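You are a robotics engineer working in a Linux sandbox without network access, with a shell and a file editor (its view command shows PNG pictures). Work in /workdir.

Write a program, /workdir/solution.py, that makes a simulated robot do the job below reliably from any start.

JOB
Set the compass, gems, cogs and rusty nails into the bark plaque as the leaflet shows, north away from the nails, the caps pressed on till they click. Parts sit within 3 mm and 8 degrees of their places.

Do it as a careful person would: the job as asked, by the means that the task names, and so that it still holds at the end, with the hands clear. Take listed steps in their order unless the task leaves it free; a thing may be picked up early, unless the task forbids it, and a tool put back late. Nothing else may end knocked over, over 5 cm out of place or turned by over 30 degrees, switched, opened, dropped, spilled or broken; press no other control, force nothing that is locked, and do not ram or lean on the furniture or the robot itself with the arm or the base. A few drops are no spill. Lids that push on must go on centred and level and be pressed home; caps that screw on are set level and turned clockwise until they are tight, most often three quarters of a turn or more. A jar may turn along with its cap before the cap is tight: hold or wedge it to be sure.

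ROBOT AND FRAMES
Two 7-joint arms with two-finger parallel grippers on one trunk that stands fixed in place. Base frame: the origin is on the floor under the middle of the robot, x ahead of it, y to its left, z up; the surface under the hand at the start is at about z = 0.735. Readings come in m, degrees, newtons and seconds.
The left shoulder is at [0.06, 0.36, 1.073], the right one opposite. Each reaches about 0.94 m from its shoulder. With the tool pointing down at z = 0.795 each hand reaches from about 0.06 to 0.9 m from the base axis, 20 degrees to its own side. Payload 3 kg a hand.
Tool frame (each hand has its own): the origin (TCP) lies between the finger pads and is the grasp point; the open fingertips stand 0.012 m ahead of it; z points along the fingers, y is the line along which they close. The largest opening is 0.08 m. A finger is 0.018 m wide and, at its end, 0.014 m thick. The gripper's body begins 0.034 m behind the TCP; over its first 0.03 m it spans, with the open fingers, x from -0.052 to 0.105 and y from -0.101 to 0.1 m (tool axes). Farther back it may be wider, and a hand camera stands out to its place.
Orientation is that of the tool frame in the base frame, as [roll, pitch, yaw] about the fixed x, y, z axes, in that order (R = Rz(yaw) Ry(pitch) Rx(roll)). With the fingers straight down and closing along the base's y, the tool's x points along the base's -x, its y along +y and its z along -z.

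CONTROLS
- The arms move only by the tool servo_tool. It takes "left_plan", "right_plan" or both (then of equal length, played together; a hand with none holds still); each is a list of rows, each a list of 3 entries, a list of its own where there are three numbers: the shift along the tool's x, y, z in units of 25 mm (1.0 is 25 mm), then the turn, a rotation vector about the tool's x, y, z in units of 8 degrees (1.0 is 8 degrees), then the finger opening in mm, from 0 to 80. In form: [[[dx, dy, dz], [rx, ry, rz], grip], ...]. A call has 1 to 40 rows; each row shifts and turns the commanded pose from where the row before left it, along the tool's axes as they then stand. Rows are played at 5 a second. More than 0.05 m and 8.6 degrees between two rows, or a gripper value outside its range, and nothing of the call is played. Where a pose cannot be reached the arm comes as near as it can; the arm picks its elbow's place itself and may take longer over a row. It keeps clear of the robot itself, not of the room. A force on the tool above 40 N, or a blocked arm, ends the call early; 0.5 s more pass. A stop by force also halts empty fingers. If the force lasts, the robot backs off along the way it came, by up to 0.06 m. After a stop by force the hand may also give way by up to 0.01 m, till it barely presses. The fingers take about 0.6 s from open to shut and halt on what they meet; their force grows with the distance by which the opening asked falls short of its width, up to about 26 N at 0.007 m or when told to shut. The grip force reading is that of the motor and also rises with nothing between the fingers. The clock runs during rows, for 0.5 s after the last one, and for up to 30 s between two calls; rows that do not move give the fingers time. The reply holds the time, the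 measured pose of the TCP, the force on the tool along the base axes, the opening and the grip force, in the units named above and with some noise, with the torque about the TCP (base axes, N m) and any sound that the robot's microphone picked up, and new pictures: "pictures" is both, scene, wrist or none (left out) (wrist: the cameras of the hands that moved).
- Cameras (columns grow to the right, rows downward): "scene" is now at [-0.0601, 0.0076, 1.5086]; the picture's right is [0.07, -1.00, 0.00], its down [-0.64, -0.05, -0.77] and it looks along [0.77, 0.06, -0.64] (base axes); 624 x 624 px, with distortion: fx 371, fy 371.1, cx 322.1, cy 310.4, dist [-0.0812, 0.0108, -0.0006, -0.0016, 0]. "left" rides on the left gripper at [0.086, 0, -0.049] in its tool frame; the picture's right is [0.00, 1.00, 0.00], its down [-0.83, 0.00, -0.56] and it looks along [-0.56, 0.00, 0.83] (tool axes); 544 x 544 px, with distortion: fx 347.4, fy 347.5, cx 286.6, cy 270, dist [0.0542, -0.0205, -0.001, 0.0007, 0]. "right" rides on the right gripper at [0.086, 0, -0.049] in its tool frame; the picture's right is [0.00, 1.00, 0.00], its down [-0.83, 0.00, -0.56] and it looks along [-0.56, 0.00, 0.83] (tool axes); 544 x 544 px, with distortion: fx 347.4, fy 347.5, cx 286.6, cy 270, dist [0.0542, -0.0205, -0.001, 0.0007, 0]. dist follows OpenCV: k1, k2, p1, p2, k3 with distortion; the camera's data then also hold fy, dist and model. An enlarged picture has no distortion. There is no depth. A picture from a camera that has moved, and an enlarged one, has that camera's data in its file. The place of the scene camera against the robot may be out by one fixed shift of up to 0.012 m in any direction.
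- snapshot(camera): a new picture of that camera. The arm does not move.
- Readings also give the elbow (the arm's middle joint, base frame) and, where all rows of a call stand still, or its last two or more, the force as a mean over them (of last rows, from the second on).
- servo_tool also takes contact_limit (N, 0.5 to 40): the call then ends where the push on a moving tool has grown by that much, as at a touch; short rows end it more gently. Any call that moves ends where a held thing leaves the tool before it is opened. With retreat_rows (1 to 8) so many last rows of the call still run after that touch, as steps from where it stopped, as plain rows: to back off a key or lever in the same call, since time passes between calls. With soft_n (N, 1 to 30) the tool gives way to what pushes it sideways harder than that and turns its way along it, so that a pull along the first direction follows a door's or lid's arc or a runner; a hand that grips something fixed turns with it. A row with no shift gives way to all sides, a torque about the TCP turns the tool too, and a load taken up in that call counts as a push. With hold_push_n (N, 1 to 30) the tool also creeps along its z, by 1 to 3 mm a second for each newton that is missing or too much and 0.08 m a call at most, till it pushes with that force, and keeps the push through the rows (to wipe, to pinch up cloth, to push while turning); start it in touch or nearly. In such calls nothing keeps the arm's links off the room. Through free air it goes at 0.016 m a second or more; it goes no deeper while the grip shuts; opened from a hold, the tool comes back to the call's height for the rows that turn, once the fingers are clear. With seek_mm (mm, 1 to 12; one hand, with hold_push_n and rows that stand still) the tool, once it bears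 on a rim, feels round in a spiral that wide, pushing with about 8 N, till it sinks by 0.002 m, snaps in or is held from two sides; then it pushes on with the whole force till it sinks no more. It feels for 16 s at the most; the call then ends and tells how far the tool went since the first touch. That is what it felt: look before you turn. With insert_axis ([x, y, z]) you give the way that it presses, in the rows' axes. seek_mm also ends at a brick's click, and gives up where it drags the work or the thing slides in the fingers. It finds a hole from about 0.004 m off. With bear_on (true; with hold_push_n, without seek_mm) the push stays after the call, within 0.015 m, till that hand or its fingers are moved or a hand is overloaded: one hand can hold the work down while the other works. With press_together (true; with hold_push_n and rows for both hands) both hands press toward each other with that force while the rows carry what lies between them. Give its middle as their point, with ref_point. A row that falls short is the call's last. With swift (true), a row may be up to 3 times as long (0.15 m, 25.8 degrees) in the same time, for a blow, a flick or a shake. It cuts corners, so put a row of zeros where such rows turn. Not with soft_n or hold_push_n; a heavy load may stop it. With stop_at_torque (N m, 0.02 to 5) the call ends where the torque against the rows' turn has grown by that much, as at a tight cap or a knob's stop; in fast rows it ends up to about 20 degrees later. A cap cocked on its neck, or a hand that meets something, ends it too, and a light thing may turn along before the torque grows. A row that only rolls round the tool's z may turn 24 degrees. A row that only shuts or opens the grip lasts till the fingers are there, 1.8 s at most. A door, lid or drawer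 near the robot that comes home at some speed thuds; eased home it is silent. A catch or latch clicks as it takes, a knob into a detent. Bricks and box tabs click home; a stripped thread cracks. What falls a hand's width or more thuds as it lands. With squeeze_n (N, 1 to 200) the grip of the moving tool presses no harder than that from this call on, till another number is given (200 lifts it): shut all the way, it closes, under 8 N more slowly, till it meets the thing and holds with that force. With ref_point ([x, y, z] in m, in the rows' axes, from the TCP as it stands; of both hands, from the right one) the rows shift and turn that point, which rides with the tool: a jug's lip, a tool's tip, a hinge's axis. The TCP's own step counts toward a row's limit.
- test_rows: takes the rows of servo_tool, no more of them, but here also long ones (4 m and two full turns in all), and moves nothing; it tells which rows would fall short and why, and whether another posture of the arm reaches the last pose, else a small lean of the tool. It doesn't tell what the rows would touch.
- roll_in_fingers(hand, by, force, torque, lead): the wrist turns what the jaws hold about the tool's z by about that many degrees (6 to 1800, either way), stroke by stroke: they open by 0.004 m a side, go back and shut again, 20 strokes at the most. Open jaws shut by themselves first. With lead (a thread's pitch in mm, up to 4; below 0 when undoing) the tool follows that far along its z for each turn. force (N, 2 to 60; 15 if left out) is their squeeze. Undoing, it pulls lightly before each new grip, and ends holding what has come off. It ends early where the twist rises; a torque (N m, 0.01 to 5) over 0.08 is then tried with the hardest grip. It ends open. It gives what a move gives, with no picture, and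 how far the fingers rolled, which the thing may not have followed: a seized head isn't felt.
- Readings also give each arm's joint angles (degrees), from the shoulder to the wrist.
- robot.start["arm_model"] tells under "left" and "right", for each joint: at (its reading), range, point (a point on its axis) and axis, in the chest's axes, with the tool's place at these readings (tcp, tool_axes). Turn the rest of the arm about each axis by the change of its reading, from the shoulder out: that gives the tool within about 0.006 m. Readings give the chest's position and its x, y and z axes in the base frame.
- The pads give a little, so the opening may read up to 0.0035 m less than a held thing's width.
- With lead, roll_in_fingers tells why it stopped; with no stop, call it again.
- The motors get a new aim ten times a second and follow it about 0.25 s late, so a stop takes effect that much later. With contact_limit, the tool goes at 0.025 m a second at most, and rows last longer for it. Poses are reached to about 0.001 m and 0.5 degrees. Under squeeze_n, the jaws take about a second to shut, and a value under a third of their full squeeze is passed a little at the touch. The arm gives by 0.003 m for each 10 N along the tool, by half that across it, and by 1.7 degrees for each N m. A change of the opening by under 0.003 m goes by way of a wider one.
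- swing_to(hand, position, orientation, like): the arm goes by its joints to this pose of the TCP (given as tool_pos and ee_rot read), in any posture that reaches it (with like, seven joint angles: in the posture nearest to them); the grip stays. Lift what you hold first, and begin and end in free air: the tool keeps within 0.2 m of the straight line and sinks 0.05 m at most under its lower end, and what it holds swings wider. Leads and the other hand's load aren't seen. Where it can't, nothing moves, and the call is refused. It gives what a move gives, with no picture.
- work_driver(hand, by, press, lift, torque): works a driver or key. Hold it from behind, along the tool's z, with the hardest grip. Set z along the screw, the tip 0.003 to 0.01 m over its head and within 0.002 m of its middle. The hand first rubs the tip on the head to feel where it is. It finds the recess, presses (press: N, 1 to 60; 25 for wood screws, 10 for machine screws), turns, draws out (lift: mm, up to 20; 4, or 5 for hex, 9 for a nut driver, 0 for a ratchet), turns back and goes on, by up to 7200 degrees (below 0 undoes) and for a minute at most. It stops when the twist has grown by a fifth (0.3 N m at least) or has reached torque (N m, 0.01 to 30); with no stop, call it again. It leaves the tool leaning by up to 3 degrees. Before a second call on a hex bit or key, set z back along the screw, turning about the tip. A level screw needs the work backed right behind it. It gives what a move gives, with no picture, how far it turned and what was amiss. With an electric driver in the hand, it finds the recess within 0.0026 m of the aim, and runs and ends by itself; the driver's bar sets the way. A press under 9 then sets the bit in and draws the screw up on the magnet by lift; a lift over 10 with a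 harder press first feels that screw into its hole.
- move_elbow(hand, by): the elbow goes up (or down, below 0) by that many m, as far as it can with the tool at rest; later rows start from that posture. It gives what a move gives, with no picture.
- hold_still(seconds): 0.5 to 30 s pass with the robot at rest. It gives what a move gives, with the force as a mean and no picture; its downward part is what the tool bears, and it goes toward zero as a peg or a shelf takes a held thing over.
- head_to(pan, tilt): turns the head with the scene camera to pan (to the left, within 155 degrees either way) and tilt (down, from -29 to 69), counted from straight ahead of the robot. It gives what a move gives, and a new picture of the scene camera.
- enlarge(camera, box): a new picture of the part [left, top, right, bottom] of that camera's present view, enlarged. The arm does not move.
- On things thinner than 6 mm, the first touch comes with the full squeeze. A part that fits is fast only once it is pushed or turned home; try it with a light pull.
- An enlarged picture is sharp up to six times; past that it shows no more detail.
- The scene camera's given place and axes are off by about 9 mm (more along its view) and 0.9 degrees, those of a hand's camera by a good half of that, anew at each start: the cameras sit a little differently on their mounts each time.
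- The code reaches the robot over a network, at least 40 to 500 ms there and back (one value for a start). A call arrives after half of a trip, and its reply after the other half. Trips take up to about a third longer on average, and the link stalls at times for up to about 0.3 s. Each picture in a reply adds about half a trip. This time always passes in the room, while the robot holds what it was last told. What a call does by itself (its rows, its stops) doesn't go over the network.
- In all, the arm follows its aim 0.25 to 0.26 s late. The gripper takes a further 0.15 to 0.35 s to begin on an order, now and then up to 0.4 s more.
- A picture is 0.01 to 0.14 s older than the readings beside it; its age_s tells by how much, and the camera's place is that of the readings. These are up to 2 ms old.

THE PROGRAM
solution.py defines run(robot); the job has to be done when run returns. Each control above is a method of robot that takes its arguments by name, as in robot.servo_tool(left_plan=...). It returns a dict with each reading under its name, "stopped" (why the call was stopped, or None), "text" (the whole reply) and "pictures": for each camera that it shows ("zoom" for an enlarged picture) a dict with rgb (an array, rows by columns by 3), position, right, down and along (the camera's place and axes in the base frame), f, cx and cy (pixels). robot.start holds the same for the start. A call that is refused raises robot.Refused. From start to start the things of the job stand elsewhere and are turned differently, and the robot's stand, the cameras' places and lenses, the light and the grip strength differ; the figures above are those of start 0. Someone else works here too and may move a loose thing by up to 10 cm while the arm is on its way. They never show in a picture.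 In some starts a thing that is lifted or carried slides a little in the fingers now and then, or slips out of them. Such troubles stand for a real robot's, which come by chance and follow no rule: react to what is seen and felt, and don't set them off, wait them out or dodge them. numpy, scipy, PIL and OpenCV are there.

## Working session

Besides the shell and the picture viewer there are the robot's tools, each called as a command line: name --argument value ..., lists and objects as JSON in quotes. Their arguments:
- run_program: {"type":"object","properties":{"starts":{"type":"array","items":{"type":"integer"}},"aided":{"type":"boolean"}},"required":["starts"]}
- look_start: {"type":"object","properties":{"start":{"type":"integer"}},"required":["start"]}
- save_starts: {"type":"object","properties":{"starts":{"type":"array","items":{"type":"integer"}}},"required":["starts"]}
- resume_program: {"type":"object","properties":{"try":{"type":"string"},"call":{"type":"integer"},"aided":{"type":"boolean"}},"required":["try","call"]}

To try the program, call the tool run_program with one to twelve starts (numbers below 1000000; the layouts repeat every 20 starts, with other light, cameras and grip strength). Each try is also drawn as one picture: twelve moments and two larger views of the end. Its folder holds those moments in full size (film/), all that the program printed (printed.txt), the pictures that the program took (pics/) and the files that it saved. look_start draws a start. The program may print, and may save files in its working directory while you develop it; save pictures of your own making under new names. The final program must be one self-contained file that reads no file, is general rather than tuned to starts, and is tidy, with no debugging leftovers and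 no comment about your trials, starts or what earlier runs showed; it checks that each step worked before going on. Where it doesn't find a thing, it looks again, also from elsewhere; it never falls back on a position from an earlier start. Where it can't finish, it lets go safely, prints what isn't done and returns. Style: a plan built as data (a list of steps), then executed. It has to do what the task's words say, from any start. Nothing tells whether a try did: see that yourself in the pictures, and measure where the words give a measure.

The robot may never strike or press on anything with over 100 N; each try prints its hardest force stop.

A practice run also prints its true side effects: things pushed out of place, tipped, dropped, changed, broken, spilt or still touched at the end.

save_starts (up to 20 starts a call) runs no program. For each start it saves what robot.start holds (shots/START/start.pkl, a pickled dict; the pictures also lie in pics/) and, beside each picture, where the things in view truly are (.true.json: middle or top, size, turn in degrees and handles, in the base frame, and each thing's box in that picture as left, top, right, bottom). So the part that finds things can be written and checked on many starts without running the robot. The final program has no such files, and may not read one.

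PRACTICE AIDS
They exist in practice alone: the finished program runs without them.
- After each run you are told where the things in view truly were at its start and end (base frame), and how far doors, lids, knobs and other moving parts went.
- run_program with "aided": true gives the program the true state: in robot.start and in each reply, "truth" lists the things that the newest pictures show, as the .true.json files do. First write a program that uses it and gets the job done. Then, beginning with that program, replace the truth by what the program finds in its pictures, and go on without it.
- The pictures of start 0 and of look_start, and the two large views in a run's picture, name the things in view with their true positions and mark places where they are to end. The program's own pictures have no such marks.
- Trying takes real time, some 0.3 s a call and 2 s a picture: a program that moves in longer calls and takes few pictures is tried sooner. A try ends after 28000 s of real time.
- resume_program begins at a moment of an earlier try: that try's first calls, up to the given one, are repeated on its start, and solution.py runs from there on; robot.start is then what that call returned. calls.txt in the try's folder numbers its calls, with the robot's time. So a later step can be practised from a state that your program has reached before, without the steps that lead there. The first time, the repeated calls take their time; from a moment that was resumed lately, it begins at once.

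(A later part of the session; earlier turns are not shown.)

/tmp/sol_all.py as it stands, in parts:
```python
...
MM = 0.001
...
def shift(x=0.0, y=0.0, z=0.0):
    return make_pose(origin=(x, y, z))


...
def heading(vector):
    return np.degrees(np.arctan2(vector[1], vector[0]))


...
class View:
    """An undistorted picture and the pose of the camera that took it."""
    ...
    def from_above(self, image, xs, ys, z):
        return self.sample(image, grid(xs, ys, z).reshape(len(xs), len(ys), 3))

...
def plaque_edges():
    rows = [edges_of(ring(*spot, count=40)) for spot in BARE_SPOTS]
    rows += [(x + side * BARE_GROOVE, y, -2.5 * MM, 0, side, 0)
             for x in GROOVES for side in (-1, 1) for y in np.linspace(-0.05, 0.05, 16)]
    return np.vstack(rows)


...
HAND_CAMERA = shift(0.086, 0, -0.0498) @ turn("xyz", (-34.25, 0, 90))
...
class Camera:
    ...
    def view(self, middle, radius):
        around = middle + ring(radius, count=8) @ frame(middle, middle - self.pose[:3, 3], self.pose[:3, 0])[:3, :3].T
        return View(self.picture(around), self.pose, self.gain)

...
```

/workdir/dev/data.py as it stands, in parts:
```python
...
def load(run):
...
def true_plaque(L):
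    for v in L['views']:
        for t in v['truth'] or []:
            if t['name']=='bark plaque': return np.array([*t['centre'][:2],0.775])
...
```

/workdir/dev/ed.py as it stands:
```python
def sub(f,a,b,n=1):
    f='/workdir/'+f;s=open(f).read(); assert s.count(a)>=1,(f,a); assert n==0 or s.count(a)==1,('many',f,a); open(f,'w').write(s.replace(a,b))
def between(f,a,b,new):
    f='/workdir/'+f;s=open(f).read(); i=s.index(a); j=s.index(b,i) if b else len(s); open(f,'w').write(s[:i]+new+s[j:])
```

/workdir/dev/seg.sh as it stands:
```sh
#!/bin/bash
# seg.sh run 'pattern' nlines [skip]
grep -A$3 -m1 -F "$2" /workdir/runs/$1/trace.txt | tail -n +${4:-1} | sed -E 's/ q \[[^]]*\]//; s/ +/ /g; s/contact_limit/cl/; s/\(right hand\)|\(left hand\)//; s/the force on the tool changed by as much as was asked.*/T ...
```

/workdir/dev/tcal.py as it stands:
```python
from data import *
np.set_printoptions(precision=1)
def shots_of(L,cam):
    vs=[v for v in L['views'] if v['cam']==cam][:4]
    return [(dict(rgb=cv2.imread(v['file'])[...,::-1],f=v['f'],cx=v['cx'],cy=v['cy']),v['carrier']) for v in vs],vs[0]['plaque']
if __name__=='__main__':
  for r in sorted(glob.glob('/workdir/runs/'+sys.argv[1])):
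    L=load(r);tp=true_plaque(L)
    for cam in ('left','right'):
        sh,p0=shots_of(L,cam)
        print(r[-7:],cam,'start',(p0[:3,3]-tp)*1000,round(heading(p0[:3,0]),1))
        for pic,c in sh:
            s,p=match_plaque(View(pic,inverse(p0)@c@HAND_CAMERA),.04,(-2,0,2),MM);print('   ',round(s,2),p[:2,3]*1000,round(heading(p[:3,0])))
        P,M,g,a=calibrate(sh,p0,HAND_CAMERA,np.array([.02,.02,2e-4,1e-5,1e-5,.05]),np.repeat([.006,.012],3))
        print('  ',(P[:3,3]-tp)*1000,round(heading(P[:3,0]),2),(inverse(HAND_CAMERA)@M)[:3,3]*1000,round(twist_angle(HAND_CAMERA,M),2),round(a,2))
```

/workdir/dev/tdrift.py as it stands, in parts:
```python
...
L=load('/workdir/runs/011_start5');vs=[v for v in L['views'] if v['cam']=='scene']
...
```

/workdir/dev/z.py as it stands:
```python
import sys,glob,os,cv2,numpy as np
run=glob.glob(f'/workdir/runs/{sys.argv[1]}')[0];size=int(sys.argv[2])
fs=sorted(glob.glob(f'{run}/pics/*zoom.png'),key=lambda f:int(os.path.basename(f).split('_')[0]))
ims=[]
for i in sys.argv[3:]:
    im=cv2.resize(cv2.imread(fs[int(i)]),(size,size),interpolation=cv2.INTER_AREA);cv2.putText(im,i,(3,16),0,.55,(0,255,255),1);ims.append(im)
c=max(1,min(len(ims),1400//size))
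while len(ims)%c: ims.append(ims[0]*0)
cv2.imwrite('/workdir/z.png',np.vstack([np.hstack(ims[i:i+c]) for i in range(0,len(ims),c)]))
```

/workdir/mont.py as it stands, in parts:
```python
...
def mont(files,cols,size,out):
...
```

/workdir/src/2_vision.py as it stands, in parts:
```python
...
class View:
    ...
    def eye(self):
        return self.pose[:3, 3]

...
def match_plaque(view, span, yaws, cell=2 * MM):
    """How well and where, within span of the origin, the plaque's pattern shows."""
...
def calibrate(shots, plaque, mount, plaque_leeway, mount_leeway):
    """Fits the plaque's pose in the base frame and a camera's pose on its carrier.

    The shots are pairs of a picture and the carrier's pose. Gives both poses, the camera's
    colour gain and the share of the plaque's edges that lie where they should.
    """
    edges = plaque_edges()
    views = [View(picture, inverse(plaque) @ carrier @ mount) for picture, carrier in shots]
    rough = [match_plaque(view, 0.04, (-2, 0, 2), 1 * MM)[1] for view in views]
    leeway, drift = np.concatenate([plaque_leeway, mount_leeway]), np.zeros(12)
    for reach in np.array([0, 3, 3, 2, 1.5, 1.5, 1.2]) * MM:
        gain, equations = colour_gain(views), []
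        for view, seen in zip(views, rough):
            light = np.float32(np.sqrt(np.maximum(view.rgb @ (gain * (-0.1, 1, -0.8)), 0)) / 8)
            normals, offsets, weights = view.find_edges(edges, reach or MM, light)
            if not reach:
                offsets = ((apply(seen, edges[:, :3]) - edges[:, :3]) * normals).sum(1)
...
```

```bash
cd /workdir/dev; python3 - <<'E'
from ed import *
sub('src/2_vision.py','match_plaque(view, 0.04, (-2, 0, 2), 1 * MM)','match_plaque(view, 0.08, range(-4, 5, 2), MM)')
E
cat > tcal2.py <<'E'
from tcal import *
from multiprocessing import Pool
import time
def f(r):
    cv2.setNumThreads(1);L=load(r);tp=true_plaque(L);o=r[-11:]
    for cam in ('left','right'):
        sh,p0=shots_of(L,cam);t=time.time()
        P,M,g,a=calibrate(sh,p0,HAND_CAMERA,np.array([.02,.02,2e-4,1e-5,1e-5,.05]),np.repeat([.006,.012],3))
        o+=f' | {np.linalg.norm(P[:3,3]-tp)*1000:.1f} {a:.2f}'
    v=L['views'][1];sh=[(dict(rgb=cv2.imread(v['file'])[...,::-1],f=v['f'],cx=v['cx'],cy=v['cy']),v['carrier'])]
    a=calibrate(sh,v['plaque'],np.eye(4),np.array([1e-5]*5+[.1]),np.repeat([.01,.016],3))[3]
    s=match_plaque(view(L['views'][0]),.25,range(-30,31,5))[0]
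    return o+f' head {a:.2f} match {s:.2f} {(p0[:2,3]-tp[:2])*1000} {heading(p0[:3,0]):.1f}'
print(os.cpu_count())
with Pool(4) as p: print('\n'.join(p.map(f,sorted(glob.glob('/workdir/runs/01[12]_*')+glob.glob('/workdir/runs/020_*')))))
E
python3 tcal2.py; ./seg.sh 020_start21 'small cog onto its pin #0' 150 | grep -v '^ \.\|nail\|  *cap' | cut -c1-120 | head -24; grep -A13 -m1 '< survey' ../runs/020_start21/trace.txt | grep cog; python3 z.py 020_start21 440 2 61 62
```

```text
2
/011_start5 | 0.3 0.87 | 0.4 0.98 head 0.98 match 0.72 [-1.8  2.4] 0.0
/012_start0 | 0.2 0.94 | 0.1 0.96 head 0.96 match 0.67 [10.9 16. ] 0.9
/012_start1 | 0.4 0.97 | 0.5 0.97 head 0.98 match 0.72 [  9.4 -11.2] 0.0
/012_start4 | 0.3 0.95 | 0.4 0.97 head 0.97 match 0.65 [-30.4  -9.8] -0.2
/012_start6 | 0.2 0.96 | 0.4 0.97 head 0.99 match 0.73 [-20.8   6.2] 0.2
/012_start7 | 0.4 0.98 | 0.4 0.96 head 0.98 match 0.71 [ -5.7 -16.6] -0.7
/012_start9 | 0.3 0.97 | 0.3 0.98 head 0.95 match 0.72 [4.7 9.8] 0.4
020_start21 | 0.3 0.97 | 0.5 0.97 head 0.99 match 0.73 [ 8.4 -7.9] -0.9
020_start22 | 0.4 0.95 | 0.3 0.95 head 0.97 match 0.76 [-3.4  5.8] -0.1
020_start32 | 0.1 0.96 | 0.2 0.97 head 0.98 match 0.67 [16.4 10.3] 0.3
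020_start35 | 0.4 0.96 | 0.4 0.98 head 0.97 match 0.68 [-1.9 -9.8] -0.9
020_start36 | 0.4 0.98 | 0.3 0.91 head 0.98 match 0.68 [  3.5 -10.4] -0.4
020_start37 | 13.3 0.61 | 0.4 0.98 head 0.96 match 0.54 [30.7 -5.7] -0.3
> attempt ======== small cog onto its pin #0 t=360.9 call=252
 id small cog [ 194.9 -250.5 -28.2] T55 yaw-140 s0.36 | err [194.9 111.5 -10.2] T0 yaw66.0 [1.3s z67]
 id small cog [ 194.9 -250.5 -28.2] T55 yaw-140 s0.36 | err [194.9 111.5 -10.2] T0 yaw66.0 [1.4s z68]
 id small cog [ 212.5 -249. -26.5] T75 yaw-14 s0.34 | err [212.5 113. -8.5] T0 yaw66.0 [1.7s z68]
 id small cog [ 193.5 -239.5 -27.9] T56 yaw-164 s0.25 | err [193.5 122.5 -9.9] T0 yaw66.0 [5.8s z68]
< survey 
 small cog [ 206.5 -258.6 -26.9] T86 yaw116 s0.57 | err [206.5 103.4 -8.9] T0 yaw66.0
 id small cog [ 194.4 -251.7 -26.8] T57 yaw-122 s0.33 | err [194.4 110.3 -8.8] T0 yaw66.0 [1.3s z72]
< survey 
 small cog [170.5 148.6 -9. ] T85 yaw2 s0.50 | err [170.5 510.6 9. ] T0 yaw66.0
 id small cog [179.7 155.9 -8.7] T86 yaw163 s0.51 | err [179.7 517.9 9.3] T0 yaw66.0 [2.7s z79]
 id small cog [179.7 155.9 -8.7] T86 yaw163 s0.51 | err [179.7 517.9 9.3] T0 yaw66.0 [2.5s z80]
 id small cog [168.4 149.9 -8.5] T78 yaw61 s0.30 | err [168.4 511.9 9.5] T0 yaw66.0 [2.4s z80]
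 id small cog [175.9 156.5 -7.8] T85 yaw70 s0.31 | err [175.9 518.5 10.2] T0 yaw66.0 [9.1s z80]
< survey [1.8s z81]
< survey [2.8s z82]
< survey [1.2s z83]
< survey [1.4s z84]
< survey [4.6s z85]
< survey [1.2s z86]
< survey [0.1s z87]
< survey 
 small cog [ -0. -362.8 -18. ] T0 yaw26 s0.66 | err [-0. -0.8 0. ] T0 yaw66.0 [2.7s z88]
 id small cog [ 0.4 -362.3 -17.8] T0 yaw26 s0.88 | err [ 0.4 -0.3 0.2] T0 yaw66.0 [0.2s z89]
      large cog [ 91.1 179.5 -18.1] T2 yaw-81 s0.63 | err [ 0.1  0.5 -0.1] T0 yaw-82.0
      medium cog [-175.6 -225.3  -36.1] T1 yaw160 s0.75 | err [ 0.4 -0.3 -0.1] T0 yaw160.0
      small cog [ 203.5 -258.2  -26.8] T86 yaw163 s0.56 | err [203.5 103.8  -8.8] T0 yaw66.0
```

View /workdir/z.png

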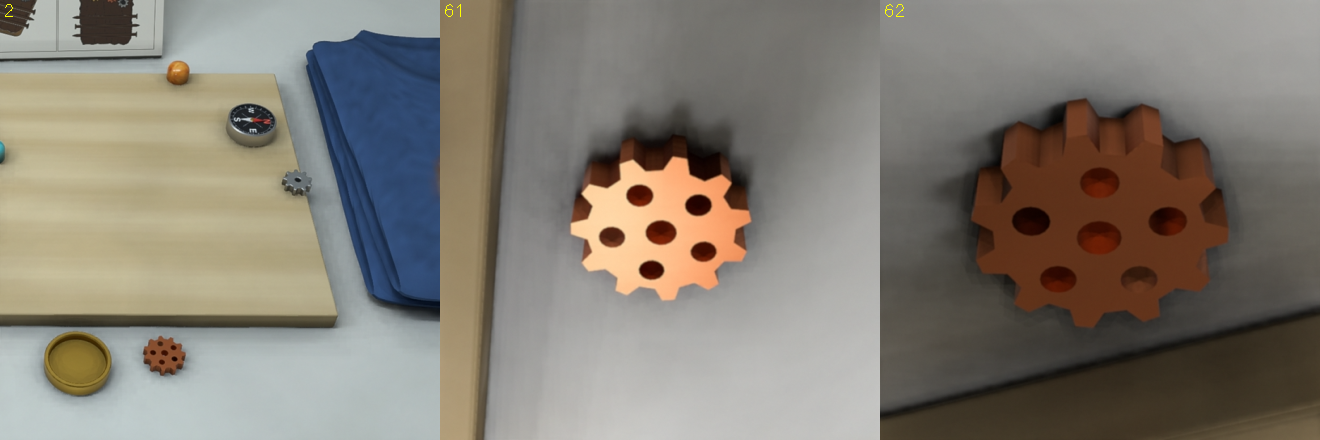

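```bash
cd /workdir/dev; python3 tcal.py 020_start37 | head -6; python3 - <<'E'
from tcal import *
L=load('/workdir/runs/020_start37');tp=true_plaque(L);sh,p0=shots_of(L,'left');ims=[]
xs,ys=np.arange(.14,-.14,-.0008),np.arange(.14,-.14,-.0008)
for pic,c in sh:
    v=View(pic,shift(*-tp)@c@HAND_CAMERA);print(v.eye*1000,pic['f'],pic['cx'],pic['cy'])
    im=np.uint8(v.from_above(v.rgb,xs,ys,0))[...,::-1].copy()
    for x,y in plaque_edges()[:,:2]: cv2.circle(im,(round((.14-y)/.0008),round((.14-x)/.0008)),1,(0,255,0),-1)
    ims.append(im)
ims.append(cv2.imread(L['views'][0]['file']))
mont(ims,3,350,'/workdir/z.png')
E
```

```text
start37 left start [30.7 -5.7  0. ] -0.3
    0.45 [-26.   8.] 2
    0.32 [-11.  25.] -2
    0.39 [-8. -7.] 0
    0.34 [-22.  -7.] 0
   [13.3 -0.5 -0. ] 3.53 [-11.1  -6.   -2.7] 3.28 0.61
[-128.3   86.5  201.7] 713.4 576.3 278.6
[-88.6 -76.6 195.6] 566.8 176.7 219.4
[ 31.6 166.4 155.6] 452.2 266.1 267.1
[ 85.4   7.2 204.1] 521.1 216.0 395.0
```

View /workdir/z.png

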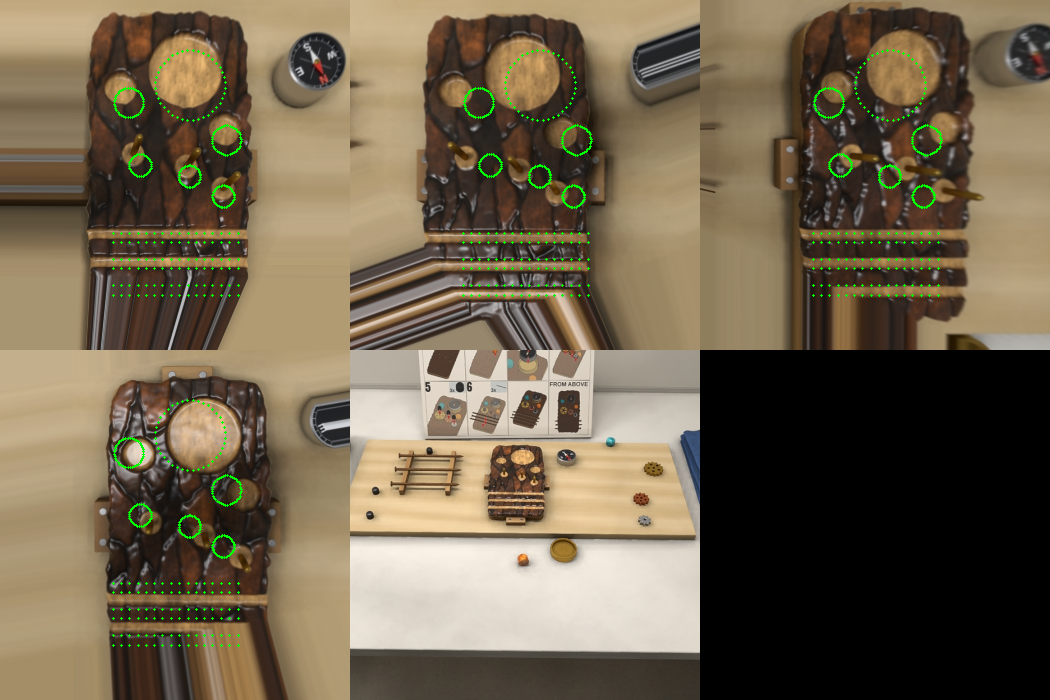

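```bash
cd /workdir && wc -l src/* && cat mk.sh && ls dev && ls runs 2>/dev/null | tail -20; ls
```

```text
  276 src/1_model.py
  207 src/2_vision.py
  277 src/3_find.py
   99 src/4_room.py
  232 src/5_arm.py
  197 src/6_grips.py
  441 src/7_job.py
 1729 total
#!/bin/bash
cd /workdir; if [ "$1" = final ]; then cat src/[0-9]_*.py > solution.py; else cat src/[0-9]_*.py dev/rec.py > solution.py; fi; python3 -c "import solution" && wc -l solution.py
H.npy
anom.py
ba.py
ba2.py
calfit.py
collect.py
cols.py
data.py
dims.py
dims2.py
dims3.py
e_cap.py
e_nail.py
e_probe.py
ed.py
exp.py
ik.py
lib.py
meas.py
mini.py
plq.py
rec.py
seg.sh
t4.py
t4b.py
t4c.py
tcal.py
tcal2.py
tclose.py
tdrift.py
tplan.py
track.py
tspin.py
tsurvey.py
x5.npy
x5t.npy
z.py
011_start5
012_start0
012_start1
012_start4
012_start6
012_start7
012_start9
013_start0
014_start4
015_start4
016_start4
017_start0
018_start0
019_start0
020_start21
020_start22
020_start32
020_start35
020_start36
020_start37
dev
lay.py
mk.sh
mont.py
pics
runs
shots
solution.py
src
start0
z.png
```

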